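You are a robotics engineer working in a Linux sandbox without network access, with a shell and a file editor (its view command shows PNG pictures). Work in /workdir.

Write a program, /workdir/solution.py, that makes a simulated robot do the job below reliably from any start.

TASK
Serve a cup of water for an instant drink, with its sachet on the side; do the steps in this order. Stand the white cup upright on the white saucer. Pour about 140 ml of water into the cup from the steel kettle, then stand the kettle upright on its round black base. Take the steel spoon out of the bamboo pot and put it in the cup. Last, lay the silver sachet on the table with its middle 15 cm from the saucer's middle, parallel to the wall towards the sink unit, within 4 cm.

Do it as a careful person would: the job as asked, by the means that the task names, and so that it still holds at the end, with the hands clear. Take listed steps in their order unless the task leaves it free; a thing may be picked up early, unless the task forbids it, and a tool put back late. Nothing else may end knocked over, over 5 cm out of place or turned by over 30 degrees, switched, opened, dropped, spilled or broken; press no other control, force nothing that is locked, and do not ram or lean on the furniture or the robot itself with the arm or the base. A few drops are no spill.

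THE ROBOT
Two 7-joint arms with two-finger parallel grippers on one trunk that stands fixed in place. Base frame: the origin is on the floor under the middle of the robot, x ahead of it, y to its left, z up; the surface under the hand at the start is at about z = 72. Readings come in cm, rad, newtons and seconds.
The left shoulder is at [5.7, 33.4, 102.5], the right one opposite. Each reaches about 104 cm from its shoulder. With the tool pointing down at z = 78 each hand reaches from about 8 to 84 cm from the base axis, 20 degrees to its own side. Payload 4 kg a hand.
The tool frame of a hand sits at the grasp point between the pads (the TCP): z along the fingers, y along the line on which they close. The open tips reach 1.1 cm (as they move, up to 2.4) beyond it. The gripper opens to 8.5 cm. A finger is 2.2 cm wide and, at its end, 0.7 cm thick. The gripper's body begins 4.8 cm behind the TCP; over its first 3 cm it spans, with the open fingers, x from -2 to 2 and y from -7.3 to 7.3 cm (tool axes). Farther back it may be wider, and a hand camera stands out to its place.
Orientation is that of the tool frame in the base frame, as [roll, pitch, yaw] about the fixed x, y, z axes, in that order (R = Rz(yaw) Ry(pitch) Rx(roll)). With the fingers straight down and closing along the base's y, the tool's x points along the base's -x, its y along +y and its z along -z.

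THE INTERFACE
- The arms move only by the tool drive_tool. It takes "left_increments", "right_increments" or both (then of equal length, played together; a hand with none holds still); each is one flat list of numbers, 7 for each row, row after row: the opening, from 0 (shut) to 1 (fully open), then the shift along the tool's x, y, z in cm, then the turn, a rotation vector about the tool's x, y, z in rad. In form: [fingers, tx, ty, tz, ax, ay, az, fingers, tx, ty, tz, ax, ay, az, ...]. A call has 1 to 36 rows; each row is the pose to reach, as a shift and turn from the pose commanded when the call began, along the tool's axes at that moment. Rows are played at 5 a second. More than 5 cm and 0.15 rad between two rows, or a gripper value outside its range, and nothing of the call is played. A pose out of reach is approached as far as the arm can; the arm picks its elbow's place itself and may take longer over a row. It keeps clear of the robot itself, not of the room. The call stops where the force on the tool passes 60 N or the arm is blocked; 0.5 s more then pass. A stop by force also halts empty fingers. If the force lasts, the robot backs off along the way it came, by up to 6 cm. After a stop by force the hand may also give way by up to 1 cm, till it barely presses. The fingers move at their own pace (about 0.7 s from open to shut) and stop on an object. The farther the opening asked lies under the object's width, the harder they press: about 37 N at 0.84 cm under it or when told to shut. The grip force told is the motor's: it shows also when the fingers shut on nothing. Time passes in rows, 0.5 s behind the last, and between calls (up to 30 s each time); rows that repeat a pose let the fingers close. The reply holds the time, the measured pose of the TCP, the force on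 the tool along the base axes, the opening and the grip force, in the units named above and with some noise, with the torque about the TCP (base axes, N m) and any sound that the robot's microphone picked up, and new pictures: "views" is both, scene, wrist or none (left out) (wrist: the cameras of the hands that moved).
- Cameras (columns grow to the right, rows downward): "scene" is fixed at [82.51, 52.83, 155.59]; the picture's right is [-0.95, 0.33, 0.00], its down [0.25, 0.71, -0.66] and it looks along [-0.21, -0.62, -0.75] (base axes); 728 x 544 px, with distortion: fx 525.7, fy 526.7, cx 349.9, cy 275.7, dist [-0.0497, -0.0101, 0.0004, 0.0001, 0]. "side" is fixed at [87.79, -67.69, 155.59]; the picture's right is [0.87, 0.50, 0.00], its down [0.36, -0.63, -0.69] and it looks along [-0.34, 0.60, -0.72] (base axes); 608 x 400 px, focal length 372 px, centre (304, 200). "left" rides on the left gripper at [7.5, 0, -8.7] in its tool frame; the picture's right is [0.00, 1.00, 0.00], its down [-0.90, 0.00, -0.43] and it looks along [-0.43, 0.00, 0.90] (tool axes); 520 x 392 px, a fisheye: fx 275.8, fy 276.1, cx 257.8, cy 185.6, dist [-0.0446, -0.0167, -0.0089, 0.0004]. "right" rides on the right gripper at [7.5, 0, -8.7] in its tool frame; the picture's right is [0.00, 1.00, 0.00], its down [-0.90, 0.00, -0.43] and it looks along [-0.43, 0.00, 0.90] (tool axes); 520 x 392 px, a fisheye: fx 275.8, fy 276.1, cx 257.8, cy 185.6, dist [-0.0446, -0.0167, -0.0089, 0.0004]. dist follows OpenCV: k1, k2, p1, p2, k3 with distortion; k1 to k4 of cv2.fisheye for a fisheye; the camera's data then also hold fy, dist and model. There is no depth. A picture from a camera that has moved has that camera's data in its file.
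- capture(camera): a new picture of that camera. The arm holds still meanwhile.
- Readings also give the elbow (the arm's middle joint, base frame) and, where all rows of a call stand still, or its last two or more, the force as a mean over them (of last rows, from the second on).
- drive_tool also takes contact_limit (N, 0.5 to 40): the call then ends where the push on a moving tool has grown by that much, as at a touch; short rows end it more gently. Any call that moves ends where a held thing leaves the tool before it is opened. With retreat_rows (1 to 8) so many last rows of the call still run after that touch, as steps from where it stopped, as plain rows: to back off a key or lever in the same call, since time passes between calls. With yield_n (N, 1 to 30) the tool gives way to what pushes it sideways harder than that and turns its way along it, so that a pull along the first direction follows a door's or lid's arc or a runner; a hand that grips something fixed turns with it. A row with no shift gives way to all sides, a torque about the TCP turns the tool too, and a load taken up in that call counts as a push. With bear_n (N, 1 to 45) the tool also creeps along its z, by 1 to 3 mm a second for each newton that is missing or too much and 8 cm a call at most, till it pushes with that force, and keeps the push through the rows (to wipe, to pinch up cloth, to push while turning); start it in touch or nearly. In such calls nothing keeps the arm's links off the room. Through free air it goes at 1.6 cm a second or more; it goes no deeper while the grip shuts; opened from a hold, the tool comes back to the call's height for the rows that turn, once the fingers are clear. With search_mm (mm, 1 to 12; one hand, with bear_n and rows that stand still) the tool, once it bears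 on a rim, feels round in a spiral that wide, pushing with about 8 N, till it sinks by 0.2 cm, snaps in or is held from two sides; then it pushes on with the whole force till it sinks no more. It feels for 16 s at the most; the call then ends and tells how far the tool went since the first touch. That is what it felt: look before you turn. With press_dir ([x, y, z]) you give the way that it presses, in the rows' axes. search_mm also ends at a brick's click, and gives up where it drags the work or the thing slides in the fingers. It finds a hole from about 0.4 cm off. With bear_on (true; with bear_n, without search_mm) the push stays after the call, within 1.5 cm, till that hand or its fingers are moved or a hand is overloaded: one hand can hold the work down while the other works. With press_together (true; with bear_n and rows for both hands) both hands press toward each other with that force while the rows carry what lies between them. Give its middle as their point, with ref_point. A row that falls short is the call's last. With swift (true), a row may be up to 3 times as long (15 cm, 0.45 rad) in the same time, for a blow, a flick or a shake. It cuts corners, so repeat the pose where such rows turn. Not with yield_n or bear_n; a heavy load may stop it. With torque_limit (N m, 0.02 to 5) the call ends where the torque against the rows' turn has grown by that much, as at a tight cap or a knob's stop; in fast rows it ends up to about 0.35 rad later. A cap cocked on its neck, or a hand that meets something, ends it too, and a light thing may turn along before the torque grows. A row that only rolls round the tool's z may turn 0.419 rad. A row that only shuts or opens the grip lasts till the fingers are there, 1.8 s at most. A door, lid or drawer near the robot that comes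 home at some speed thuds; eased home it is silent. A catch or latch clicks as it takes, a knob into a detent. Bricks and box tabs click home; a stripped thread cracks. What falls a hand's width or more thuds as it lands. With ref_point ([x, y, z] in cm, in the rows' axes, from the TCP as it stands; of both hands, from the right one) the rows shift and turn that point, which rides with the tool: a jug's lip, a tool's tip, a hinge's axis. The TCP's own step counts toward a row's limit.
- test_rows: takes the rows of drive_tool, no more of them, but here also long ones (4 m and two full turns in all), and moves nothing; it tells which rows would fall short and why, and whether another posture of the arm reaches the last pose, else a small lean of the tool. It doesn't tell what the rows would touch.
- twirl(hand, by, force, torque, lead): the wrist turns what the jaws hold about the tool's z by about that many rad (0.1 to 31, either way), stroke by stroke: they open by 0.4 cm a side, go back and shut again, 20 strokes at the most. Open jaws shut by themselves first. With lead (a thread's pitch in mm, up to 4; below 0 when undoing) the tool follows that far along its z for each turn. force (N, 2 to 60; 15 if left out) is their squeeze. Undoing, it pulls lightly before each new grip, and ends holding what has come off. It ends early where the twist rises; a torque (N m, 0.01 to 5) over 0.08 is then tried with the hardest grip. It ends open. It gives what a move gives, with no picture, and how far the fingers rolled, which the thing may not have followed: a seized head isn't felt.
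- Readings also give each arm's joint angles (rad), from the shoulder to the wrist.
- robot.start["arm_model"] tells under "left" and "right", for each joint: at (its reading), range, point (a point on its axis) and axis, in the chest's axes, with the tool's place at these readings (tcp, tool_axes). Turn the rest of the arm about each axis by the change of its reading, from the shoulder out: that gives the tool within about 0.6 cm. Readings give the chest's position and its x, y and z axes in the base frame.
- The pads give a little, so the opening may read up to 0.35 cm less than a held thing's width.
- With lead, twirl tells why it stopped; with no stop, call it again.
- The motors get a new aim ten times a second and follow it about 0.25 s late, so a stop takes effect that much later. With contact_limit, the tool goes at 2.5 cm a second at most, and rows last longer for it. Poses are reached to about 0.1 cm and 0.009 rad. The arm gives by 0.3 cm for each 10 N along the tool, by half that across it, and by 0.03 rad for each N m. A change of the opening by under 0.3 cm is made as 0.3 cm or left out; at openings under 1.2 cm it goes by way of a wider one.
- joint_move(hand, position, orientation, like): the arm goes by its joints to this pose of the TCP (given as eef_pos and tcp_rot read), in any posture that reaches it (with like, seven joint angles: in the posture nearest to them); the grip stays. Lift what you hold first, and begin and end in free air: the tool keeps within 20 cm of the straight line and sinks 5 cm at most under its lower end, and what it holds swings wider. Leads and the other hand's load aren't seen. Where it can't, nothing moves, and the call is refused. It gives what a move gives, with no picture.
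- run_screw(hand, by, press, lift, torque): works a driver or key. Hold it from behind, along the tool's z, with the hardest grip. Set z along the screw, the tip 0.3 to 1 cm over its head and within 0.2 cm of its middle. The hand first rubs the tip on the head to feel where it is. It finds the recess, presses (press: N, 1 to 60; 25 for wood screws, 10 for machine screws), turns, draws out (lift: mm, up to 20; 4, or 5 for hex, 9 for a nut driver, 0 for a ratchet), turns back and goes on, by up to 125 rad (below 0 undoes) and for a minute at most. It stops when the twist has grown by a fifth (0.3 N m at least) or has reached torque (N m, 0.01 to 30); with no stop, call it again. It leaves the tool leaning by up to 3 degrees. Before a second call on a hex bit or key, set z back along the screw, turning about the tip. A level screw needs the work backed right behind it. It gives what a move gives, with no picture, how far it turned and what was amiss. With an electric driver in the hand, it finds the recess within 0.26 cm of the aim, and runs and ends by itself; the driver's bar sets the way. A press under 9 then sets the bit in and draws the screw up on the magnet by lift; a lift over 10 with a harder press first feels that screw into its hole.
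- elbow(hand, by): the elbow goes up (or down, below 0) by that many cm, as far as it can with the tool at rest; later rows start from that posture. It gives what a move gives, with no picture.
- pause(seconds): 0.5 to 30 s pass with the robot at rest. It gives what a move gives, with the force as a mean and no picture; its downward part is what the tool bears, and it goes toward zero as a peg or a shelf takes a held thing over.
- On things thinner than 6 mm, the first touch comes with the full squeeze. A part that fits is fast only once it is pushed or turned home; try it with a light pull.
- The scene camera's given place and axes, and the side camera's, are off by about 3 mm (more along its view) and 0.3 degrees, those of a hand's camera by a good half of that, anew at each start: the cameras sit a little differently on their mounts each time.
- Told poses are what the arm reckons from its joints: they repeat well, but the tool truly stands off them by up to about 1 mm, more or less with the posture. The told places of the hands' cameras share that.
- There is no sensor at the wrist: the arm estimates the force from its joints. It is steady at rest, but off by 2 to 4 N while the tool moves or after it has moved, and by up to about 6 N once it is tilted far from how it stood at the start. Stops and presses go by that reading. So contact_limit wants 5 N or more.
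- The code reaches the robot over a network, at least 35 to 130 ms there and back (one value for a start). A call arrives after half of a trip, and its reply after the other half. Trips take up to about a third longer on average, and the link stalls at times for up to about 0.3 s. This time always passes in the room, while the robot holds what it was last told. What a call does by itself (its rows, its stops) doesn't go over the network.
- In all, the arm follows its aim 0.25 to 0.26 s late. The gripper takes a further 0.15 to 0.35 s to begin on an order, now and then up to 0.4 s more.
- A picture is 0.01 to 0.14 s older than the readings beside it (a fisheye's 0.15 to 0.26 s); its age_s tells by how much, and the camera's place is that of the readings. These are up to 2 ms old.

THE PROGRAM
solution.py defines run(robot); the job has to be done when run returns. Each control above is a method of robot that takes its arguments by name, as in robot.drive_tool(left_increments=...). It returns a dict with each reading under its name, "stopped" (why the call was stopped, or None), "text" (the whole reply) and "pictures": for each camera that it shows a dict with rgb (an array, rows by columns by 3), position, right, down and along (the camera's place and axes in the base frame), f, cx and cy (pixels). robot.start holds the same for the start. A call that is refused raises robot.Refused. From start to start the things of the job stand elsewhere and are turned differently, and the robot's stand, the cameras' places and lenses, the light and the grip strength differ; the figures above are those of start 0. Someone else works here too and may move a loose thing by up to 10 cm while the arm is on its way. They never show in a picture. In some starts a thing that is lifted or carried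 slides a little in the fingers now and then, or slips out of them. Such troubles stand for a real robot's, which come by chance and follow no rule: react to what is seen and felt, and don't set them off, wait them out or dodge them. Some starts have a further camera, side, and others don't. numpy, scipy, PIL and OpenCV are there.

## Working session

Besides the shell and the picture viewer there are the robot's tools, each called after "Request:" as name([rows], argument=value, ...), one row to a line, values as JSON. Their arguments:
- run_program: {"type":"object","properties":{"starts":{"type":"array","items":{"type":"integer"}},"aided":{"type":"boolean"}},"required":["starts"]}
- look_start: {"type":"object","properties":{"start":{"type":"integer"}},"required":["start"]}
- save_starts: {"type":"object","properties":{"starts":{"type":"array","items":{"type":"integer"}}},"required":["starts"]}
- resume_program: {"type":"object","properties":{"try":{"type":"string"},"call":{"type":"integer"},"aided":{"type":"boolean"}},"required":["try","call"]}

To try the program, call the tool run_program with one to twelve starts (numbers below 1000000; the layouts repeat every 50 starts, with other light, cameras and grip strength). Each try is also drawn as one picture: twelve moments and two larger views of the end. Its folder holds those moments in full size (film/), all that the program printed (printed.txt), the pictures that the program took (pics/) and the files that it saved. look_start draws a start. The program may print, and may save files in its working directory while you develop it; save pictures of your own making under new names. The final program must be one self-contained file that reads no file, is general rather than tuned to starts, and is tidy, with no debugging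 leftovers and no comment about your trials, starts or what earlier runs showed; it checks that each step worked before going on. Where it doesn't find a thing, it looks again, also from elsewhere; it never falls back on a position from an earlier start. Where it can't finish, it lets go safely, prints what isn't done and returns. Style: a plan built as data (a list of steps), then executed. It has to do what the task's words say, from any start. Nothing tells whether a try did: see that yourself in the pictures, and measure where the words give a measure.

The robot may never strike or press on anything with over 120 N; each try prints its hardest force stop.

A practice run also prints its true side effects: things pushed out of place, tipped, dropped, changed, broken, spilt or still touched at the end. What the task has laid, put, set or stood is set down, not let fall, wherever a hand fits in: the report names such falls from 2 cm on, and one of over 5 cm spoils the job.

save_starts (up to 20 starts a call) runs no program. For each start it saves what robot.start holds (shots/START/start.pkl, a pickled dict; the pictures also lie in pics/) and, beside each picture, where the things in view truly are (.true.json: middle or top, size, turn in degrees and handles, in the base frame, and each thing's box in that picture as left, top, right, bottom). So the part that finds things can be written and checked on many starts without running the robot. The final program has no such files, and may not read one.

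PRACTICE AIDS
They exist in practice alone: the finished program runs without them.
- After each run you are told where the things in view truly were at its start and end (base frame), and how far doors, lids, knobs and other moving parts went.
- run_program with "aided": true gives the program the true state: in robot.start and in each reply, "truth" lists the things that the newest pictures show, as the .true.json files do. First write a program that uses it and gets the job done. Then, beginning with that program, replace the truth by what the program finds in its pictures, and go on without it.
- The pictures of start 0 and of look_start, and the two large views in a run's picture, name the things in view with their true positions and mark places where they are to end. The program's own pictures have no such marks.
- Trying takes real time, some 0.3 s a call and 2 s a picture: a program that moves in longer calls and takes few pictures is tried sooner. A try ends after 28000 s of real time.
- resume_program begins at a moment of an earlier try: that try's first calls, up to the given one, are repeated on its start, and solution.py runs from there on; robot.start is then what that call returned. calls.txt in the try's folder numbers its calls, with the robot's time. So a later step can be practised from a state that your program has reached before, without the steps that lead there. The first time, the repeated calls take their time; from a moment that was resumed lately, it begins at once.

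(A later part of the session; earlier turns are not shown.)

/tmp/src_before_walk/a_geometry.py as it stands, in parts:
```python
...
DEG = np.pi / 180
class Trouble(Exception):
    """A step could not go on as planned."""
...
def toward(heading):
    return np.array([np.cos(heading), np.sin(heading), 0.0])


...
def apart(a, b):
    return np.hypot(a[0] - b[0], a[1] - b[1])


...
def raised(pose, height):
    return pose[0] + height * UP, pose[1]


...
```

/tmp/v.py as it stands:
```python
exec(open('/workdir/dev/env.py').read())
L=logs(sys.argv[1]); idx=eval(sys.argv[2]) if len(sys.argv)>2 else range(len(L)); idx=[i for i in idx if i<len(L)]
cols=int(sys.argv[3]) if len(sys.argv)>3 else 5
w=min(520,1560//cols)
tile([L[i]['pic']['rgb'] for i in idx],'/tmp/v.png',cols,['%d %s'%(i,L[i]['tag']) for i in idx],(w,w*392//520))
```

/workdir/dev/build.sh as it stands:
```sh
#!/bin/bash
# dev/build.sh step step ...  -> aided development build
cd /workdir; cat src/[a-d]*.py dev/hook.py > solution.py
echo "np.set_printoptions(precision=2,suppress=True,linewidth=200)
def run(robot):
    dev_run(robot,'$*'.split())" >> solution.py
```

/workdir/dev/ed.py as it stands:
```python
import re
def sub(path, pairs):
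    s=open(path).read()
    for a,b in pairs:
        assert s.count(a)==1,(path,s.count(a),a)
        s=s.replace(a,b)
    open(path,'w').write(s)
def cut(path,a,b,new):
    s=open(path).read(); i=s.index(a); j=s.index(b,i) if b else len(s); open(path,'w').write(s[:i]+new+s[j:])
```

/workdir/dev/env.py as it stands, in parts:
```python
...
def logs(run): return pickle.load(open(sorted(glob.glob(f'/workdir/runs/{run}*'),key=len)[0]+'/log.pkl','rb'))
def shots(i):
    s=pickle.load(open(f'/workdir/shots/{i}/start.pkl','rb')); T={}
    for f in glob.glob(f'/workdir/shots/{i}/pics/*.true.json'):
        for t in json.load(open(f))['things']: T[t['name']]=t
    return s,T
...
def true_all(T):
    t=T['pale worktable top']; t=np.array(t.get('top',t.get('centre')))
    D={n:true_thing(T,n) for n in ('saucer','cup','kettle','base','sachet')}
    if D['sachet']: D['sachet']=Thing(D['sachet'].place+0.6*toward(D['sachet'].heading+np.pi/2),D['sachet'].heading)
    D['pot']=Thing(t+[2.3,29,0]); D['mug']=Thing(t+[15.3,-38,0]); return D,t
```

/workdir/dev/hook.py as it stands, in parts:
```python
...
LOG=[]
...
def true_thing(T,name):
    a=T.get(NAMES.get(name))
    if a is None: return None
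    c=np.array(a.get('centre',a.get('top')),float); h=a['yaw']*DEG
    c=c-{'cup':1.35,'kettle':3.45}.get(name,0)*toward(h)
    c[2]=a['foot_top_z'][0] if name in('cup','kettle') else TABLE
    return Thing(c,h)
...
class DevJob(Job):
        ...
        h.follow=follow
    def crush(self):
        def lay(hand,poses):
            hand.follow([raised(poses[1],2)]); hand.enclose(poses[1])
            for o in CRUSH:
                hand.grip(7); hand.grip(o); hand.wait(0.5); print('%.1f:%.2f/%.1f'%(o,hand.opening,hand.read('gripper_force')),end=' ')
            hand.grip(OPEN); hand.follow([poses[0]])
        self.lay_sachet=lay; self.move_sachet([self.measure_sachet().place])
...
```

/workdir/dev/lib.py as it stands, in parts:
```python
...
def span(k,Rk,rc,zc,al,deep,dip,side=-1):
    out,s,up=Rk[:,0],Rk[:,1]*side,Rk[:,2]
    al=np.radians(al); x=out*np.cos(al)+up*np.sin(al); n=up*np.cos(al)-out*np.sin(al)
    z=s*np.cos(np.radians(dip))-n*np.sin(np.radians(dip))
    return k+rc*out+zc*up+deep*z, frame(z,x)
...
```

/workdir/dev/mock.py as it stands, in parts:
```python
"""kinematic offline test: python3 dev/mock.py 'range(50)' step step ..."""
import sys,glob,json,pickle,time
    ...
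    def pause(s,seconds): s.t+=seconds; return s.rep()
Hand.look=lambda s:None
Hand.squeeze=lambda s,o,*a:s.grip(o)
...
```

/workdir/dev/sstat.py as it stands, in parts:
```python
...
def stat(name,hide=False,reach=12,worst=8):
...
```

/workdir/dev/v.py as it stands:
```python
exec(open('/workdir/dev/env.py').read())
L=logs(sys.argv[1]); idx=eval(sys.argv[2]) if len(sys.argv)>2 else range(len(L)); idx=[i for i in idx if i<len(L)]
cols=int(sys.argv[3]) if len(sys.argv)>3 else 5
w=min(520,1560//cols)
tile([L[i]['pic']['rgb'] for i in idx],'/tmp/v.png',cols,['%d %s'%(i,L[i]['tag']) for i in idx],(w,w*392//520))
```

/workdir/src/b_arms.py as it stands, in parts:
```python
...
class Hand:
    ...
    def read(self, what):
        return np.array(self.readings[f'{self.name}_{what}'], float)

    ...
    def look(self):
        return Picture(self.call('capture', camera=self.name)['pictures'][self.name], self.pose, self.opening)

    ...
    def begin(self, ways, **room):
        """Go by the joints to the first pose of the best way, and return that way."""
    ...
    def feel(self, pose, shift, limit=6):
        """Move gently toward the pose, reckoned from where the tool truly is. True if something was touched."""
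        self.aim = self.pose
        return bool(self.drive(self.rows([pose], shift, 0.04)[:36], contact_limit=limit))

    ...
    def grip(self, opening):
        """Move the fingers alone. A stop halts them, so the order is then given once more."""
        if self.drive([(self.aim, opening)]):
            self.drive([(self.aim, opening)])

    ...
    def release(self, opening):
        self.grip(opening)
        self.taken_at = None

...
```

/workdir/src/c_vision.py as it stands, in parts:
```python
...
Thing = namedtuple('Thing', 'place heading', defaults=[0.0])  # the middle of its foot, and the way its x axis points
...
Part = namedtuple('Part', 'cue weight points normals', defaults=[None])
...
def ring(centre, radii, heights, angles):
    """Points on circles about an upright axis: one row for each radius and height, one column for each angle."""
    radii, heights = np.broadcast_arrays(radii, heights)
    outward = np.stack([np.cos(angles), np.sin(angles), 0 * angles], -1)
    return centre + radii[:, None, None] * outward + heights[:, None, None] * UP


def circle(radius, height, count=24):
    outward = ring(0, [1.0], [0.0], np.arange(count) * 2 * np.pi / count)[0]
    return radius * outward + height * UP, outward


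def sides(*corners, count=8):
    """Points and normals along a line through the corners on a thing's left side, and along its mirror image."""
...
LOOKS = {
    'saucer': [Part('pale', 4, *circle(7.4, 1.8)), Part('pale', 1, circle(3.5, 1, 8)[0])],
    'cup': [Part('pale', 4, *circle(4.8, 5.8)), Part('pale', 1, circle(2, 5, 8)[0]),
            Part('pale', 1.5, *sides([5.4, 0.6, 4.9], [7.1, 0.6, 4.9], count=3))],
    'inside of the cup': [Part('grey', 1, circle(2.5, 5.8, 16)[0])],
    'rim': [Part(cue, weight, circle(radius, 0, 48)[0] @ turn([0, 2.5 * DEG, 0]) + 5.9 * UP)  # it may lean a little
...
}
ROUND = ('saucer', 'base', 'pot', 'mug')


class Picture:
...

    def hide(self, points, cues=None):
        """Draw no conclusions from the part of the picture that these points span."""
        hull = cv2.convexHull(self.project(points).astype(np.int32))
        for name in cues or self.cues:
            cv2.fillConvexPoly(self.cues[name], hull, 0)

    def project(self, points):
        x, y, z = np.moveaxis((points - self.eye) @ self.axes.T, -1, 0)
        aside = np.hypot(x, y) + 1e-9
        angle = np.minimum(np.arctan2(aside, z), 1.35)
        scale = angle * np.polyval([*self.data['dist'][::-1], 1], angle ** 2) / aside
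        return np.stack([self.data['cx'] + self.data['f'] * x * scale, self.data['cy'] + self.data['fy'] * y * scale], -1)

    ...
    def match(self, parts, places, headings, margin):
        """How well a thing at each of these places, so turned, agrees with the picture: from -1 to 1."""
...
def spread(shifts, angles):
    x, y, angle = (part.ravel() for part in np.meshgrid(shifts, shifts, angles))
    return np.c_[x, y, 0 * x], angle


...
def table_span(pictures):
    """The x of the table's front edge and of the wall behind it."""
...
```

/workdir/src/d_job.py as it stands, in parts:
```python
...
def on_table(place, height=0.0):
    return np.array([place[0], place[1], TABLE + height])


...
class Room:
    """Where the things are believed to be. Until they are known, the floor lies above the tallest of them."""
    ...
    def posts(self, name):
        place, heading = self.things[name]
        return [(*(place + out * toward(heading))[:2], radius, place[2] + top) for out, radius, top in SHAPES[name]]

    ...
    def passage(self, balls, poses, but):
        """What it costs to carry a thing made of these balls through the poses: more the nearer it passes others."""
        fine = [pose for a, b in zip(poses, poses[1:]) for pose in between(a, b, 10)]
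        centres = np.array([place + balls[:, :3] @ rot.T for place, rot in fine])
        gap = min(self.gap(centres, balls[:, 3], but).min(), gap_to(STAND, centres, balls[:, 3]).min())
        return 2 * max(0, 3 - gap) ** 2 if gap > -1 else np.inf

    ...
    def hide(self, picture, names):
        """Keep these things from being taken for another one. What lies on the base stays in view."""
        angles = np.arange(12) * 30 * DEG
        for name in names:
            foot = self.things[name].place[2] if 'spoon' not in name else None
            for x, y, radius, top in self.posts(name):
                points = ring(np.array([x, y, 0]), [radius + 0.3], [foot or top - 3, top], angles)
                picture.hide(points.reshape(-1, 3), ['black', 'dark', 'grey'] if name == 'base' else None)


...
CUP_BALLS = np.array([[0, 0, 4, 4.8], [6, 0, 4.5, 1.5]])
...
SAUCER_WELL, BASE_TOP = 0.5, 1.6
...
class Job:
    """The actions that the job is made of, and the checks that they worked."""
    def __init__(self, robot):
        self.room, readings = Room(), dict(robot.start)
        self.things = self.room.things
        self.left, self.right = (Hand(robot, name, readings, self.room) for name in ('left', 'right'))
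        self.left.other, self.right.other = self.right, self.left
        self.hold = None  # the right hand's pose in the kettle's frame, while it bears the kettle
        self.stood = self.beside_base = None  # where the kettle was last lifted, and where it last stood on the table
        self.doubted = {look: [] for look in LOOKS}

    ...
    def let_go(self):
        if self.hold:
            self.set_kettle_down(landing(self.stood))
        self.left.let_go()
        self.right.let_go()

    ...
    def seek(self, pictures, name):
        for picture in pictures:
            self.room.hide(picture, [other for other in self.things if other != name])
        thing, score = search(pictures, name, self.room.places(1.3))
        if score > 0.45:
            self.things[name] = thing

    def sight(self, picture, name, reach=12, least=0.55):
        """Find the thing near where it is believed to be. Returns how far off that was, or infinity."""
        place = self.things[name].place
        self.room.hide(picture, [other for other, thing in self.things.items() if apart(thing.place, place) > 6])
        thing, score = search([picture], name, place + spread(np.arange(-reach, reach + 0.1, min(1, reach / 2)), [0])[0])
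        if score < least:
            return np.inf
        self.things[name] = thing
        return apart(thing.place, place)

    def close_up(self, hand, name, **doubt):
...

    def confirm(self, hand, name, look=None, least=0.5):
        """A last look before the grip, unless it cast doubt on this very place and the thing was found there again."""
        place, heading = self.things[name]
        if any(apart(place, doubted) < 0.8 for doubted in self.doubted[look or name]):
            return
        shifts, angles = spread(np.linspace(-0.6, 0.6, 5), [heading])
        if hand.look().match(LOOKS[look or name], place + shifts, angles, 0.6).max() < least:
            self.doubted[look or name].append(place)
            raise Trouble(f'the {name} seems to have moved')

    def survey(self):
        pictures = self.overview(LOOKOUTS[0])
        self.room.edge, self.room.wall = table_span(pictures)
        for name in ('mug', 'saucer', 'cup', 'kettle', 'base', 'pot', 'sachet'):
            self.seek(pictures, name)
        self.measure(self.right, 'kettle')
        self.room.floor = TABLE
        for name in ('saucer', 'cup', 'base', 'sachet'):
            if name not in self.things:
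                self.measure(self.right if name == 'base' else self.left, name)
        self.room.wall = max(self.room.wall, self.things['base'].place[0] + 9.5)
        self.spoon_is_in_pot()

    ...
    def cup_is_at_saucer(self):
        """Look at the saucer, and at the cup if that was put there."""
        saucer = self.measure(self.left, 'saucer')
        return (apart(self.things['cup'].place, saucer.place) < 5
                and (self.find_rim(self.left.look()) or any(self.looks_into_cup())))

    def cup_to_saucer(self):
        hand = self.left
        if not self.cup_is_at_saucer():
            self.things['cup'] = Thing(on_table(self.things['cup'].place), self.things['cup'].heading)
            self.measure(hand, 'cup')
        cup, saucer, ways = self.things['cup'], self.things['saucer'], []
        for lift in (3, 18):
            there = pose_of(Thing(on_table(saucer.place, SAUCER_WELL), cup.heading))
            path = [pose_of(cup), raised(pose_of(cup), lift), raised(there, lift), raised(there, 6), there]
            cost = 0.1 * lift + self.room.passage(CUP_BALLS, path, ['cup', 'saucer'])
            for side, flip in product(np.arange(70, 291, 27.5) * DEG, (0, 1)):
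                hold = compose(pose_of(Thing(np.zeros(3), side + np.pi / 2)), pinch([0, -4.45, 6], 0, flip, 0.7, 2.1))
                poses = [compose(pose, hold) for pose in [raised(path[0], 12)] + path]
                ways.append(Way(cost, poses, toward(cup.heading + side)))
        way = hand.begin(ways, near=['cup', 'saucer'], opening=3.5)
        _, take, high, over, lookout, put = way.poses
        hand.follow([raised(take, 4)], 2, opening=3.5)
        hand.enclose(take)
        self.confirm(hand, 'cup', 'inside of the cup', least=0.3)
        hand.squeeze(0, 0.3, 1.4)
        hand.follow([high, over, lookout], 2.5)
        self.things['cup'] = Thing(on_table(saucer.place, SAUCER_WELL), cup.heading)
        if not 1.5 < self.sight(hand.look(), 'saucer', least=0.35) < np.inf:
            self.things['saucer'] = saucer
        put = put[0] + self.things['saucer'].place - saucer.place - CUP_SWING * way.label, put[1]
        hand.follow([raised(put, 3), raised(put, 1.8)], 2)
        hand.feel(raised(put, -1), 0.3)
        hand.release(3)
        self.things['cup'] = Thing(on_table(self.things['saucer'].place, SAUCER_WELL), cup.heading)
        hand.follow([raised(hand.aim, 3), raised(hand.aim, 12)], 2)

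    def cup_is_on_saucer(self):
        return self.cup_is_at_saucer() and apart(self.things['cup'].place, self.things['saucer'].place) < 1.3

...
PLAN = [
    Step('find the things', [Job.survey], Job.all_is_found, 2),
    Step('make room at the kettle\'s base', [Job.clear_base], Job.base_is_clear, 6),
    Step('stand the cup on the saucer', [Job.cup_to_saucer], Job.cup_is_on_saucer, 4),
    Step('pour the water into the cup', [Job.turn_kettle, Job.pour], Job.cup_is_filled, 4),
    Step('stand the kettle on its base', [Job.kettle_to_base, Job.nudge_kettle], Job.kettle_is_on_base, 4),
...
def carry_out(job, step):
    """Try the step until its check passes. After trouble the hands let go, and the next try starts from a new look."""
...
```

View /tmp/v.png

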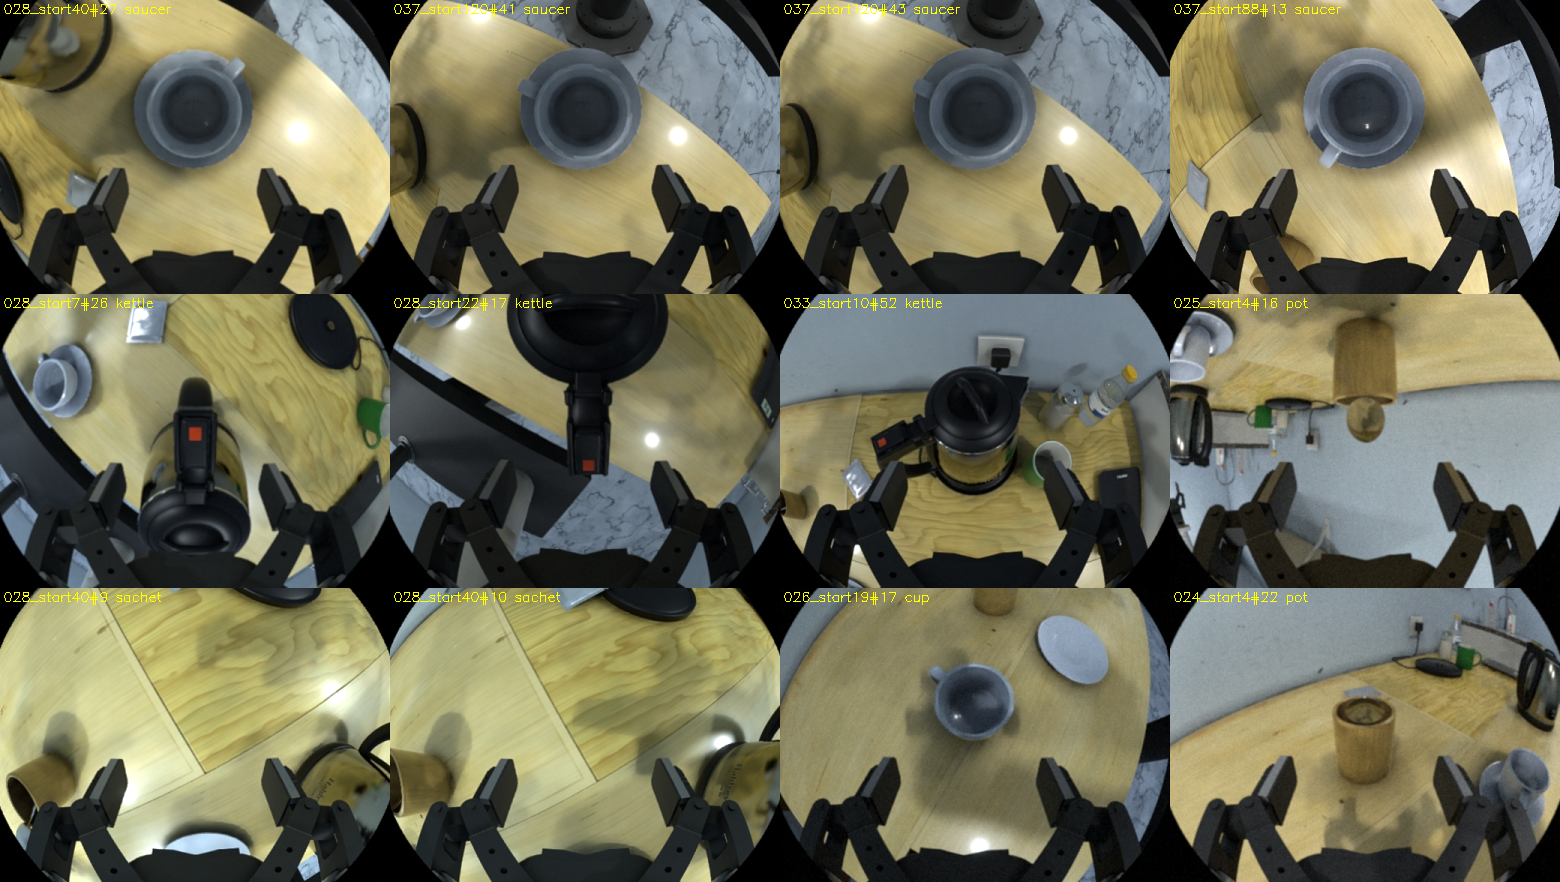

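```bash
cd /workdir && export OMP_NUM_THREADS=1 && cat > /tmp/t1.py <<'E'
exec(open('/workdir/dev/sstat.py').read().split("if __name__")[0])
V={'a':[Part('pale',4,*circle(7.4,1.8)),Part('pale',1,circle(6,1.4,12)[0])],
   'b':[Part('grey',4,*circle(7.4,1.8)),Part('pale',1,circle(6,1.4,12)[0])]}
_p=pic_of
def pic_of(l):
    p=_p(l)
    if l['state'][l['cam']+'_opening']<3 and 'cup' in l['truth']:
        c=true_thing(l['truth'],'cup'); r=Room(); r.things['cup']=c; r.hide(p,['cup'])
    return p
LOOKS['saucer']=V[sys.argv[1]]; stat('saucer')
if sys.argv[1]=='b':
    LOOKS['cup']=[Part('grey', 4, *circle(4.8, 5.8)), Part('pale', 1, circle(4.2, 5.8, 12)[0]),Part('grey', 1.5, *sides([5.4, 0.6, 4.9], [7.1, 0.6, 4.9], count=3))]; stat('cup')
E
(python3 /tmp/t1.py a > /tmp/a.txt 2>&1 & python3 /tmp/t1.py b > /tmp/b.txt 2>&1; wait); cat /tmp/a.txt /tmp/b.txt; cat dev/vtest.py | head -40
```

```text
saucer  108 median 0.95 err max 0.5
  low true: 0.64(037_120#14) 0.68(037_120#40) 0.69(037_120#34) 0.69(037_120#26) 0.69(037_120#28) 0.69(037_120#20) 0.75(028_40#98) 0.76(028_40#27)
  high false: 0.38(024_1#25) 0.37(025_1#7) 0.37(025_1#12) 0.37(024_1#7) 0.36(024_1#12) 0.35(037_120#44) 0.34(037_120#42) 0.32(037_120#39)
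saucer held 25 median 0.45 err max 0.5
  low true: 0.20(037_120#12) 0.32(029_39#12) 0.33(029_20#12) 0.34(033_20#12) 0.37(028_22#13) 0.38(028_40#26) 0.38(029_75#12) 0.39(028_25#12)
  high false: 0.31(037_120#12) 0.27(037_125#12) 0.27(029_75#12) 0.25(027_0#10) 0.25(029_20#12) 0.23(033_20#12) 0.23(024_1#11) 0.23(025_1#11)
saucer  108 median 0.96 err max 0.5
  low true: 0.64(037_120#14) 0.69(037_120#34) 0.69(037_120#26) 0.69(037_120#28) 0.69(037_120#20) 0.69(037_120#40) 0.73(037_120#13) 0.75(028_40#98)
  high false: 0.30(037_120#44) 0.30(029_20#9) 0.30(029_20#13) 0.29(033_20#9) 0.29(037_120#41) 0.29(037_120#43) 0.29(037_120#34) 0.29(037_120#9)
saucer held 25 median 0.45 err max 0.5
  low true: 0.20(037_120#12) 0.32(029_39#12) 0.33(029_20#12) 0.34(033_20#12) 0.37(028_22#13) 0.38(028_40#26) 0.38(029_75#12) 0.39(028_25#12)
  high false: 0.32(037_120#12) 0.27(024_1#11) 0.27(029_75#12) 0.26(025_1#11) 0.25(037_125#12) 0.24(028_25#12) 0.22(027_0#10) 0.21(033_20#12)
cup  44 median 0.97 err max 0.8
  low true: 0.36(037_120#45) 0.70(024_1#9) 0.70(025_1#9) 0.72(025_4#9) 0.75(024_4#15) 0.85(026_19#17) 0.91(022_128#2) 0.91(022_134#2)
  high false: 0.42(022_134#2) 0.41(029_75#10) 0.41(027_0#8) 0.41(037_125#10) 0.40(033_20#10) 0.39(026_19#17) 0.38(028_25#10) 0.38(029_20#10)
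cup held 4 median 0.29 err max 2.9
  low true: 0.22(024_1#10) 0.28(025_4#10) 0.31(025_1#10) 0.32(024_4#16)
  high false: 0.31(025_4#10) 0.31(025_1#10) 0.31(024_1#10) 0.20(024_4#16)
exec(open('dev/env.py').read())
from collections import defaultdict
S=defaultdict(list)
for s in (102,107,116,122,126,134,140,113,128,136,144,105):
    L=logs(f'022_start{s}'); D,t=true_all(shots(s%50)[1]); D['leaning spoon']=Thing(D['pot'].place,142*DEG)
    over=[pic_of(l) for l in L if l['tag']=='over']; t0=time.process_time()
    job=Job.__new__(Job); job.room=Room(); job.things=job.room.things
    job.room.edge,job.room.wall=table_span(over); out='%d'%s
    _s=search
    def spy(*a):
        global last; last=_s(*a); return last
    search=spy
    for n in ('mug', 'saucer', 'cup', 'kettle', 'base', 'pot', 'sachet'):
        job.seek(over,n); out+=' %s %.1f/%.2f'%(n[:3],apart(last[0].place,D[n].place),last[1])
    job.things['leaning spoon']=job.things['pot']
    for n in D:
        for l in L:
            if l['tag']=={'leaning spoon':'pot'}.get(n,n):
                job.sight(pic_of(l),n); b,sc=last; dh=wrap(b.heading-D[n].heading) if n not in ROUND else 0
                S[n].append([*(b.place-D[n].place)[:2],(wrap(2*dh)/2 if n=='sachet' else dh)/DEG,sc])
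    search=_s
    print(out,'cpu %.1f'%(time.process_time()-t0))
for n,v in S.items():
    v=np.array(v); print(n,'mean',v.mean(0),'sd',v.std(0),'max',np.abs(v).max(0)[:3],'min score %.2f'%v[:,3].min())
```

```bash
cd /workdir && export OMP_NUM_THREADS=1 && python3 - <<'E'
exec(open('dev/ed.py').read())
sub('src/c_vision.py',[("""    'saucer': [Part('pale', 4, *circle(7.4, 1.8)), Part('pale', 1, circle(3.5, 1, 8)[0])],
    'cup': [Part('pale', 4, *circle(4.8, 5.8)), Part('pale', 1, circle(2, 5, 8)[0]),
            Part('pale', 1.5, *sides([5.4, 0.6, 4.9], [7.1, 0.6, 4.9], count=3))],
""","""    'saucer': [Part('grey', 4, *circle(7.4, 1.8)), Part('pale', 1, circle(6, 1.4, 12)[0])],
    'cup': [Part('grey', 4, *circle(4.8, 5.8)), Part('pale', 1, circle(4.2, 5.8, 12)[0]),
            Part('grey', 1.5, *sides([5.4, 0.6, 4.9], [7.1, 0.6, 4.9], count=3))],
""")])
sub('src/d_job.py',[("""        self.room.hide(picture, [other for other, thing in self.things.items() if apart(thing.place, place) > 6])
        thing, score = search([picture], name, place + spread(np.arange(-reach, reach + 0.1, min(1, reach / 2)), [0])[0])
        if score < least:
            return np.inf
        self.things[name] = thing
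        return apart(thing.place, place)
""","""        if name != 'saucer':  # which nothing else resembles
            self.room.hide(picture, [other for other, thing in self.things.items() if apart(thing.place, place) > 6])
        thing, score = search([picture], name, place + spread(np.arange(-reach, reach + 0.1, min(1, reach / 2)), [0])[0])
        off = apart(thing.place, place)
        if score < least - 0.1 * (off < 1.5):  # less proof will do just where the thing is expected
            return np.inf
        self.things[name] = thing
        return off
"""),
("""        return (apart(self.things['cup'].place, saucer.place) < 5
""","""        return (apart(self.things['cup'].place, saucer.place) < 12
"""),
("""        self.things['cup'] = Thing(on_table(saucer.place, SAUCER_WELL), cup.heading)
        if not 1.5 < self.sight(hand.look(), 'saucer', least=0.35) < np.inf:
""","""        self.things['cup'], picture = Thing(on_table(saucer.place, SAUCER_WELL + 6), cup.heading), hand.look()
        self.room.hide(picture, ['cup'])
        if not 1.5 < self.sight(picture, 'saucer', least=0.42) < np.inf:
""")])
E
cat > dev/otest.py <<'E'
"""overview search on all logged runs"""
exec(open('/workdir/dev/env.py').read())
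seen=set(); low={}
_s=search
def search(*a):
    global last; last=_s(*a); return last
for d in sorted(glob.glob('/workdir/runs/0*'))[::-1]:
    run=d.split('/')[-1]; s=int(run.split('start')[1])
    if run<'022' or s in seen: continue
    try: L=logs(run)
    except Exception: continue
    if L[0]['tag'] not in('over','0','survey'): continue
    seen.add(s); D,t=true_all(shots(s%50)[1]); D['mug']=Thing(t+[16.95,-37.05,0])
    over=[pic_of(l) for l in L[:4]]
    job=Job.__new__(Job); job.room=Room(); job.things=job.room.things
    job.room.edge,job.room.wall=table_span(over)
    for n in ('mug', 'saucer', 'cup', 'kettle', 'base', 'pot', 'sachet'):
        job.seek(over,n); low.setdefault(n,[]).append((round(float(last[1]),2),round(apart(last[0].place,D[n].place),1),s))
print(len(seen))
for n,v in low.items(): print(n,'low',sorted(v)[:4],'err',sorted(v,key=lambda x:-x[1])[:3])
E
python3 dev/otest.py
```

```text
31
mug low [(0.56, np.float64(0.4), 105), (0.6, np.float64(0.1), 102), (0.61, np.float64(0.5), 140), (0.61, np.float64(1.0), 136)] err [(0.72, np.float64(1.1), 122), (0.65, np.float64(1.1), 116), (0.61, np.float64(1.0), 136)]
saucer low [(0.88, np.float64(0.1), 102), (0.93, np.float64(0.5), 120), (0.97, np.float64(0.4), 22), (0.98, np.float64(0.4), 1)] err [(0.93, np.float64(0.5), 120), (1.24, np.float64(0.5), 16), (1.45, np.float64(0.5), 48)]
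cup low [(0.75, np.float64(0.2), 125), (0.76, np.float64(0.3), 25), (0.82, np.float64(0.4), 75), (0.84, np.float64(0.2), 10)] err [(1.06, np.float64(0.7), 0), (1.02, np.float64(0.6), 20), (1.01, np.float64(0.5), 120)]
kettle low [(0.27, np.float64(40.7), 144), (0.28, np.float64(49.3), 116), (0.34, np.float64(32.4), 105), (0.34, np.float64(36.2), 102)] err [(0.28, np.float64(49.3), 116), (0.4, np.float64(41.9), 134), (0.42, np.float64(41.2), 128)]
base low [(0.43, np.float64(0.8), 144), (0.47, np.float64(1.1), 116), (0.53, np.float64(0.7), 102), (0.57, np.float64(0.5), 134)] err [(0.7, np.float64(1.8), 0), (0.6, np.float64(1.4), 120), (0.62, np.float64(1.4), 136)]
pot low [(0.98, np.float64(0.6), 0), (0.98, np.float64(0.7), 120), (1.0, np.float64(0.2), 10), (1.0, np.float64(0.2), 113)] err [(0.98, np.float64(0.7), 120), (1.2, np.float64(0.7), 136), (1.33, np.float64(0.6), 48)]
sachet low [(0.54, np.float64(0.3), 125), (0.55, np.float64(0.6), 25), (0.57, np.float64(0.6), 75), (0.63, np.float64(2.1), 140)] err [(0.63, np.float64(2.1), 140), (1.01, np.float64(0.9), 0), (0.72, np.float64(0.8), 120)]
```

```bash
cd /workdir && export OMP_NUM_THREADS=1 && sed -i "s/over=\[pic_of(l) for l in L\[:4\]\]/over=[pic_of(l) for l in ([l for l in L if l['tag']=='over'] if run<'023' else L[:4])]/; s/round(apart(last\[0\].place,D\[n\].place),1)/round(float(apart(last[0].place,D[n].place)),1)/" dev/otest.py && python3 dev/otest.py; python3 dev/sstat.py "leaning spoon,spoon" hide 2>&1 | cut -c1-220; python3 dev/v.py 037_start125 '[74,75,76,77]' 4 2>&1 | tail -1; python3 - <<'E'
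exec(open('/workdir/dev/env.py').read())
for r in ('037_start125','037_start66'):
    L=logs(r); print([(i,l['tag']) for i,l in enumerate(L) if i>52])
    print([l['truth'].get('spoon') for l in L if l['tag']=='stirring spoon'][-1])
E
```

```text
31
mug low [(0.64, 0.3, 10), (0.65, 0.5, 120), (0.67, 0.6, 20), (0.68, 0.9, 0)] err [(0.68, 0.9, 0), (0.81, 0.9, 136), (0.77, 0.8, 140)]
saucer low [(0.74, 0.4, 102), (0.93, 0.5, 120), (0.97, 0.4, 22), (0.98, 0.4, 1)] err [(1.28, 0.6, 136), (1.08, 0.6, 116), (0.93, 0.5, 120)]
cup low [(0.75, 0.2, 125), (0.76, 0.3, 25), (0.8, 0.1, 102), (0.82, 0.3, 126)] err [(1.06, 0.7, 0), (1.02, 0.6, 20), (1.01, 0.5, 120)]
kettle low [(0.64, 0.3, 144), (0.65, 0.7, 120), (0.66, 0.3, 10), (0.67, 0.4, 48)] err [(0.65, 0.7, 120), (0.76, 0.7, 136), (0.78, 0.7, 126)]
base low [(0.59, 0.1, 20), (0.6, 1.4, 120), (0.63, 1.0, 10), (0.69, 0.4, 66)] err [(0.7, 1.8, 0), (0.6, 1.4, 120), (0.75, 1.2, 1)]
pot low [(0.98, 0.6, 0), (0.98, 0.7, 120), (1.0, 0.2, 10), (1.11, 0.5, 20)] err [(0.98, 0.7, 120), (1.29, 0.7, 136), (1.33, 0.6, 48)]
sachet low [(0.54, 0.3, 125), (0.55, 0.6, 25), (0.57, 0.6, 75), (0.72, 0.8, 120)] err [(1.01, 0.9, 0), (0.72, 0.8, 120), (1.06, 0.8, 136)]
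leaning spoon  71 median 0.73 err max 4.4
  low true: 0.00(026_19#64) 0.08(029_7#91) 0.09(029_7#80) 0.11(029_7#102) 0.11(029_7#69) 0.11(029_7#112) 0.11(029_7#101) 0.11(029_7#113)
  high false: 0.66(025_4#6) 0.66(024_4#21) 0.66(024_4#12) 0.66(027_19#14) 0.65(025_4#15) 0.65(033_16#6) 0.65(037_66#56) 0.64(027_0#14)
spoon  36 median 0.89 err max 1.5
  low true: 0.74(025_4#22) 0.74(026_48#57) 0.75(028_22#63) 0.76(027_0#19) 0.76(024_4#28) 0.77(028_40#79) 0.77(028_25#64) 0.81(026_48#70)
  high false: 0.59(027_48#30) 0.54(037_125#73) 0.54(028_22#63) 0.53(027_19#32) 0.50(027_48#31) 0.50(027_19#33) 0.50(027_48#44) 0.50(028_40#91)
[(53, 'fill'), (54, 'fill'), (55, 'rim'), (56, 'base'), (57, 'kettle'), (58, 'held kettle'), (59, 'kettle'), (60, 'pot'), (61, 'leaning spoon'), (62, 'stirring spoon'), (63, 'stirring spoon'), (64, 'pot'), (65, 'leaning spoon'), (66, 'leaning spoon'), (67, 'saucer'), (68, 'rim'), (69, '5'), (70, '5'), (71, '5'), (72, '5'), (73, 'spoon'), (74, 'held spoon'), (75, 'stirring spoon'), (76, 'sachet'), (77, 'held sachet'), (78, 'sachet'), (79, 'sachet'), (80, 'held sachet'), (81, 'sachet')]
{'name': 'spoon', 'centre': [48.0, 11.5, 79.2], 'size': [17.6, 3.8, 1.4], 'yaw': -150.0, 'tilt': 142, 'foot_top_z': [73.3, 85.2]}
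[(53, 'held kettle'), (54, 'kettle'), (55, 'pot'), (56, 'leaning spoon'), (57, 'saucer'), (58, 'rim'), (59, 'spoon'), (60, 'held spoon'), (61, 'stirring spoon'), (62, 'sachet'), (63, 'held sachet'), (64, 'sachet')]
{'name': 'spoon', 'centre': [69.6, -2.5, 78.1], 'size': [17.6, 3.8, 1.4], 'yaw': -176.0, 'tilt': 37, 'foot_top_z': [72.2, 84.0]}
```

```bash
cd /workdir && export OMP_NUM_THREADS=1 && python3 - <<'E'
exec(open('dev/ed.py').read())
sub('dev/hook.py',[("    def crush(self):","""    def misput(self):
        for d,a,blind in ((7,40,0),(3,100,1),(5,200,1),(7.5,320,1),(10,20,1),(4,290,0)):
            at=self.cup_is_at_saucer; si=self.sight
            def fake():
                r=at(); s=self.things['saucer']; self.things['saucer']=Thing(s.place+d*toward(a*DEG))
                if blind: self.sight=lambda p,n,**k: 0 if n=='saucer' else si(p,n,**k)
                return r
            self.cup_is_at_saucer=fake
            try: self.cup_to_saucer()
            except Trouble as e: print('T',e); self.let_go()
            del self.cup_is_at_saucer; self.__dict__.pop('sight',None)
            ok=self.cup_is_on_saucer(); T=LOG[-1]['truth']; print('misput',d,blind,ok,'off %.1f tilt'%apart(true_thing(T,'cup').place,true_thing(T,'saucer').place),T['cup']['tilt'],T['saucer']['centre'])
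            if not ok: print(' redo',carry_out(self,PLAN[2]),LOG[-1]['truth']['cup']['tilt'],LOG[-1]['truth']['cup']['yaw'],LOG[-1]['truth']['saucer']['centre'])
    def crush(self):""")])
E
dev/build.sh 0 2 misput
```

```text
(no output)
```

Request:
run_program(starts=[66,120], aided=true)

```text
start 66: the program ran to its end; ended at 449 s after 410 calls; force stops 0; side effects: none; picture: runs/038_start66/film.png
truly, at the start (base frame, cm): cup middle [44.3, 14.6, 75.0], turned 82.0 degrees; saucer middle [65.3, -3.0, 72.9], turned -90.0 degrees; electric kettle middle [46.7, -33.9, 82.9], turned -15.0 degrees; kettle base top [100.1, -12.7, 73.6], turned -18.0 degrees; spoon middle [73.7, 21.1, 79.9], turned 142.0 degrees; drink sachet middle [81.9, -3.3, 72.5], turned -108.0 degrees; pale worktable top top [72.7, -9.0, 72.0], turned -90.0 degrees; kettle lid middle [43.3, -33.0, 92.6], turned to -0.0 degrees (shut 0.0, open 78.0); kettle switch middle [53.6, -35.8, 93.7], turned to 0.0 degrees (shut 0.0, open 14.0); bamboo pot middle [75.0, 20.0, 77.0], turned -90.0 degrees
truly, at the end (base frame, cm): cup middle [73.4, -7.0, 75.9], turned 73.0 degrees; saucer middle [64.8, -2.8, 72.9], turned -87.0 degrees; electric kettle middle [46.7, -33.9, 82.9], turned -15.0 degrees; kettle base top [100.1, -12.7, 73.6], turned -18.0 degrees; spoon middle [73.7, 21.1, 79.9], turned 142.0 degrees; drink sachet middle [81.9, -3.3, 72.5], turned -108.0 degrees; pale worktable top top [72.7, -9.0, 72.0], turned -90.0 degrees; kettle lid middle [43.3, -33.0, 92.6], turned to -0.0 degrees (shut 0.0, open 78.0); kettle switch middle [53.6, -35.8, 93.7], turned to 0.0 degrees (shut 0.0, open 14.0); bamboo pot middle [75.0, 20.0, 77.0], turned -90.0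 degrees; tear strip middle [85.9, -4.5, 72.5], turned -108.0 degrees; kettle base middle [100.1, -12.7, 73.2], turned -18.0 degrees
truly, parts that move: kettle lid turns from 0 (shut) to 78 (open) degrees: -0 at the start, -0 to -0 on the way, -0 at the end; kettle switch turns from 0 (shut) to 14 (open) degrees: 0 at the start, 0 to 0 on the way, 0 at the end
6 cup off 1.0 sc 0.48 err 0.5 8
Trouble while trying to stand the cup on the saucer: the left arm finds no clear way.
  rim#68 True [-0.82 -0.45  1.5 ]
  rim#70 True [-0.82 -0.45  1.5 ]
Trouble while trying to stand the cup on the saucer: the left arm finds no clear way.
  rim#72 True [-0.78 -0.45  1.5 ]
  rim#74 True [-0.85 -0.45  1.5 ]
Trouble while trying to stand the cup on the saucer: the left arm finds no clear way.
  rim#76 True [-0.82 -0.52  1.5 ]
  rim#78 True [-0.82 -0.52  1.5 ]
Trouble while trying to stand the cup on the saucer: the left arm finds no clear way.
  rim#80 True [-0.82 -0.48  1.5 ]
 redo False 35 73.0 [64.8, -2.8, 72.9]
  rim#82 True [-0.82 -0.48  1.5 ]
T the left arm finds no clear way
  see#83 saucer off 10.1 sc 0.73 err 0.3 0
  rim#85 False [-0.82 -0.48  1.5 ]
  rim#86 False [-0.82 -0.48  1.5 ]
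  rim#87 True [0.25 0.54 1.5 ]
misput 10 1 False off 9.9 tilt 35 [64.8, -2.8, 72.9]
  rim#89 True [-0.85 -0.46  1.5 ]
Trouble while trying to stand the cup on the saucer: the left arm finds no clear way.
  rim#91 True [-0.76 -0.44  1.5 ]
  rim#93 True [-0.67 -0.39  1.5 ]
Trouble while trying to stand the cup on the saucer: the left arm finds no clear way.
  rim#95 True [-0.69 -0.34  1.5 ]
  rim#97 True [-0.76 -0.41  1.5 ]
Trouble while trying to stand the cup on the saucer: the left arm finds no clear way.
  rim#99 True [-0.83 -0.48  1.5 ]
  rim#101 True [-0.83 -0.44  1.5 ]
Trouble while trying to stand the cup on the saucer: the left arm finds no clear way.
  rim#103 True [-0.76 -0.51  1.5 ]
 redo False 35 73.0 [64.8, -2.8, 72.9]
  rim#105 True [-0.9  -0.51  1.5 ]
T the left arm finds no clear way
  see#106 saucer off 4.1 sc 0.86 err 0.2 0
  rim#108 False [-0.9  -0.51  1.5 ]
  rim#109 False [-0.9  -0.51  1.5 ]
  rim#110 True [0.23 0.59 1.5 ]
misput 4 0 False off 9.9 tilt 35 [64.8, -2.8, 72.9]
  rim#112 True [-0.84 -0.48  1.5 ]
Trouble while trying to stand the cup on the saucer: the left arm finds no clear way.
  rim#114 True [-0.7  -0.34  1.5 ]
  rim#116 True [-0.84 -0.47  1.5 ]
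Trouble while trying to stand the cup on the saucer: the left arm finds no clear way.
  rim#118 True [-0.7 -0.4  1.5]
  rim#120 True [-0.7 -0.4  1.5]
Trouble while trying to stand the cup on the saucer: the left arm finds no clear way.
  rim#122 True [-0.85 -0.47  1.5 ]
  rim#124 True [-0.77 -0.42  1.5 ]
Trouble while trying to stand the cup on the saucer: the left arm finds no clear way.
  rim#126 True [-0.84 -0.49  1.5 ]
 redo False 35 73.0 [64.8, -2.8, 72.9]

start 120: the program ran to its end; ended at 364 s after 321 calls; force stops 0; side effects: none; picture: runs/038_start120/film.png
truly, at the start (base frame, cm): cup middle [50.7, 42.4, 75.0], turned -83.0 degrees; saucer middle [47.0, 13.8, 72.9], turned -90.0 degrees; electric kettle middle [68.5, -16.6, 82.9], turned -93.0 degrees; kettle base top [98.8, -31.9, 73.6], turned 28.0 degrees; spoon middle [78.7, 21.1, 79.9], turned 142.0 degrees; drink sachet middle [98.5, -1.1, 72.5], turned -130.0 degrees; pale worktable top top [77.7, -9.0, 72.0], turned -90.0 degrees; kettle lid middle [68.7, -13.1, 92.6], turned to -0.0 degrees (shut 0.0, open 78.0); kettle switch middle [68.2, -23.7, 93.7], turned to 0.0 degrees (shut 0.0, open 14.0)
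truly, at the end (base frame, cm): cup middle [43.8, 12.0, 75.6], turned -110.0 degrees; saucer middle [44.6, 13.9, 72.9], turned -87.0 degrees; electric kettle middle [68.5, -16.6, 82.9], turned -93.0 degrees; kettle base top [98.8, -31.9, 73.6], turned 28.0 degrees; spoon middle [78.7, 21.1, 79.9], turned 142.0 degrees; drink sachet middle [98.5, -1.1, 72.5], turned -130.0 degrees; pale worktable top top [77.7, -9.0, 72.0], turned -90.0 degrees; kettle switch middle [68.2, -23.7, 93.7], turned to 0.0 degrees (shut 0.0, open 14.0); bamboo pot middle [80.0, 20.0, 77.0], turned -90.0 degrees; kettle lid middle [68.7, -13.1, 92.6], turned to -0.0 degrees (shut 0.0, open 78.0)
truly, parts that move: kettle lid turns from 0 (shut) to 78 (open) degrees: -0 at the start, -0 to -0 on the way, -0 at the end; kettle switch turns from 0 (shut) to 14 (open) degrees: 0 at the start, 0 to 0 on the way, 0 at the end
  see#10 saucer off inf sc 0.25 err 12.8 0
  see#16 saucer off 7.1 sc 0.46 err 0.4 0
  rim#18 True [-0.17 -0.51  0.  ]
misput 7 0 True off 0.3 tilt 0 [47.0, 13.8, 72.9]
  rim#20 True [-0.12 -0.44  0.  ]
  see#23 saucer off 3.0 sc 0.82 err 0.3 0
  rim#24 True [-0.12 -0.54  0.9 ]
misput 3 1 False off 2.3 tilt 8 [47.0, 13.7, 72.9]
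  rim#26 True [-0.3  -0.33  0.9 ]
  see#28 saucer off inf sc 0.31 err 12.1 0
 redo True 0 -102.0 [47.0, 13.8, 72.9]
  see#35 saucer off 5.0 sc 0.73 err 0.4 0
misput 5 1 True off 0.9 tilt 2 [47.0, 13.8, 72.9]
  see#42 saucer off 7.5 sc 0.58 err 0.4 0
  rim#44 True [-1.13 -0.27  4.  ]
misput 7.5 1 False off 9.7 tilt 34 [46.9, 13.8, 72.9]
  rim#46 True [-0.26  0.6   4.  ]
Trouble while trying to stand the cup on the saucer: the left fingers met something.
  rim#48 True [-0.34  0.4   3.4 ]
  rim#50 True [-0.35  0.49  3.4 ]
Trouble while trying to stand the cup on the saucer: the left fingers met something.
  rim#52 True [-0.4   0.22  0.5 ]
  rim#54 True [-0.41  0.22  0.5 ]
  see#56 saucer off 0.5 sc 0.33 err 0.4 0
 redo True 0 -94.0 [46.4, 14.4, 72.9]
  see#63 saucer off inf sc 0.49 err 0.2 0
  see#64 saucer off inf sc 0.53 err 0.1 0
  rim#70 True [-0.46 -0.4   0.5 ]
misput 10 1 False off 11.4 tilt 0 [45.4, 14.1, 72.9]
  rim#72 True [-0.46 -0.4   0.5 ]
  held#73 inside of the cup 0.44 err 0.6
  see#74 saucer off inf sc 0.28 err 9.2 0
 redo True 0 -106.0 [44.6, 14.0, 72.9]
  see#80 saucer off inf sc 0.30 err 10.0 0
  see#81 saucer off 3.9 sc 0.56 err 0.5 0
  see#82 saucer off 0.1 sc 0.53 err 0.5 0
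  rim#83 True [-0.47  0.22  1.  ]
misput 4 0 False off 3.3 tilt 14 [44.6, 14.0, 72.9]
  see#84 saucer off inf sc 0.43 err 0.5 0
  see#85 saucer off 0.0 sc 0.53 err 0.5 0
  rim#86 True [-0.49  0.2   1.  ]
  see#88 saucer off inf sc 0.28 err 10.3 0
 redo True 2 -110.0 [44.6, 13.9, 72.9]
```

```bash
cd /workdir && grep -E 'misput|redo' runs/038_start66/printed.txt | head -8; for r in runs/038_* runs/037_* runs/033_* runs/029_*; do echo -n "$r: "; grep -E ' (2|misput) l drive' $r/trace.txt | awk '{l=$0} /g[23]\.[0-9]+\/0/ && prev ~ /g0\.[0-9]+\/[1-9]/ {match(prev,/, [0-9.]+\] F/); printf "%s%s ", substr(prev,RSTART+2,RLENGTH-5), (prev ~ /stopped/ ? "" : "n")} {prev=l}'; echo; done
```

```text
misput 7 0 True off 0.2 tilt 0 [65.3, -3.0, 72.9]
misput 3 1 False off 2.4 tilt 9 [65.2, -3.0, 72.9]
 redo True 0 102.0 [65.3, -2.9, 72.9]
misput 5 1 False off 2.8 tilt 11 [65.1, -2.8, 72.9]
 redo True 0 89.0 [65.1, -2.8, 72.9]
misput 7.5 1 False off 9.9 tilt 35 [64.8, -2.8, 72.9]
 redo False 35 73.0 [64.8, -2.8, 72.9]
misput 10 1 False off 9.9 tilt 35 [64.8, -2.8, 72.9]
runs/038_start120: 79.19 79.3 79.55 78.8 79.69 78.84 79.85 78.72 79.83 79.57 79.55 
runs/038_start66: 79.23 79.2 79.82 78.81 79.76 78.55 79.15 
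runs/037_start120: 
runs/037_start125: 79.19 
runs/037_start66: 79.16 
runs/037_start88: 79.26 
runs/033_start10: 79.22 
runs/033_start16: 79.42 
runs/033_start20: 79.15 
runs/033_start38: 79.19 
runs/029_start20: 79.21 
runs/029_start39: 79.24 
runs/029_start7: 79.23 
runs/029_start75: 79.25 
```

```bash
cd /workdir && export OMP_NUM_THREADS=1 && python3 - <<'E'
exec(open('dev/ed.py').read())
cut('src/d_job.py','    def confirm(self','    def survey','''    def doubt(self, name, sign):
        """Give up the try, unless this sign cast doubt on this very place before and the thing was found there again."""
        place = self.things[name].place
        if all(apart(place, doubted) > 0.8 for doubted in self.doubted.setdefault(sign, [])):
            self.doubted[sign].append(place)
            raise Trouble(f'the {name} seems to have moved')

    def confirm(self, hand, name, look=None, least=0.5):
        """A last look before the grip."""
        (place, heading), look = self.things[name], look or name
        shifts, angles = spread(np.linspace(-0.6, 0.6, 5), [heading])
        if hand.look().match(LOOKS[look], place + shifts, angles, 0.6).max() < least:
            self.doubt(name, look)

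''')
sub('src/d_job.py',[("self.doubted = {look: [] for look in LOOKS}","self.doubted = {}"),
("self.room.passage(CUP_BALLS, path, ['cup', 'saucer'])","self.room.passage(CUP_BALLS, path[1:], low)"),
("""        cup, saucer, ways = self.things['cup'], self.things['saucer'], []
""","""        cup, saucer, ways, low = self.things['cup'], self.things['saucer'], [], ['cup', 'saucer', 'sachet']
"""),
("way = hand.begin(ways, near=['cup', 'saucer'], opening=3.5)","way = hand.begin(ways, near=low, opening=3.5)"),
("""        self.things['cup'], picture = Thing(on_table(saucer.place, SAUCER_WELL + 6), cup.heading), hand.look()
        self.room.hide(picture, ['cup'])
""","""        picture = hand.look()
        picture.hide(on_table(saucer.place, SAUCER_WELL + 6), 5.2, 6.2)  # the cup in the hand
"""),
("""        hand.feel(raised(put, -1), 0.3)
        hand.release(3)
""","""        hand.feel(raised(put, -1), 0.3)
        if hand.aim[0][2] > put[0][2] + 0.85:
            self.doubt('saucer', 'early touch')
        hand.release(3)
"""),
("""        angles = np.arange(12) * 30 * DEG
        for name in names:
            foot = self.things[name].place[2] if 'spoon' not in name else None
            for x, y, radius, top in self.posts(name):
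                points = ring(np.array([x, y, 0]), [radius + 0.3], [foot or top - 3, top], angles)
                picture.hide(points.reshape(-1, 3), ['black', 'dark', 'grey'] if name == 'base' else None)
""","""        for name in names:
            for x, y, radius, top in self.posts(name):
                foot = top - 3 if 'spoon' in name else self.things[name].place[2]
                picture.hide(np.array([x, y, foot]), radius + 0.3, top - foot, DARK_CUES if name == 'base' else None)
""")])
sub('src/c_vision.py',[('''    def hide(self, points, cues=None):
        """Draw no conclusions from the part of the picture that these points span."""
        hull = cv2.convexHull(self.project(points).astype(np.int32))
''','''    def hide(self, foot, radius, height, cues=None):
        """Draw no conclusions from the part of the picture that an upright cylinder covers."""
        points = ring(foot, [radius], [0, height], np.arange(12) * 30 * DEG).reshape(-1, 3)
        hull = cv2.convexHull(self.project(points).astype(np.int32))
'''),("ROUND = ('saucer', 'base', 'pot', 'mug')\n","ROUND = ('saucer', 'base', 'pot', 'mug')\nDARK_CUES = ('black', 'dark', 'grey')\n")])
sub('dev/mock.py',[("Hand.look=lambda s:None","class NoPic:\n    def hide(*a): pass\nHand.look=lambda s:NoPic()")])
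E
python3 dev/mock.py '[7,16]' $(cat dev/steps) 2>&1 | cut -c1-200; sed -i 's/for d,a,blind in ((7,40,0),(3,100,1),(5,200,1),(7.5,320,1),(10,20,1),(4,290,0)):/for d,a,blind in ((7.5,320,1),(10,20,1),(6,100,1),(9,70,1)):/' dev/hook.py; dev/build.sh 0 2 misput
```

```text
7: 330 270 210 layl50 270 210 30 210 120 156 150 240 70 90 60 300   land d71 h155 side210 c0.7 strain 21.2 -150 210 270 90 60 90 385 210 90 layr0 180 sim 396 (jm 63) cpu 19 kettle 155
16: 150 120 30 layr36 240 270 60 270 270 -155 180 200 110 90 210 240   land d97 h143 side198 c0.9 strain 36.7 -162 210 300 300 300 150 367 180 0 layl22 270 sim 392 (jm 69) cpu 19 kettle 143
bad []
```

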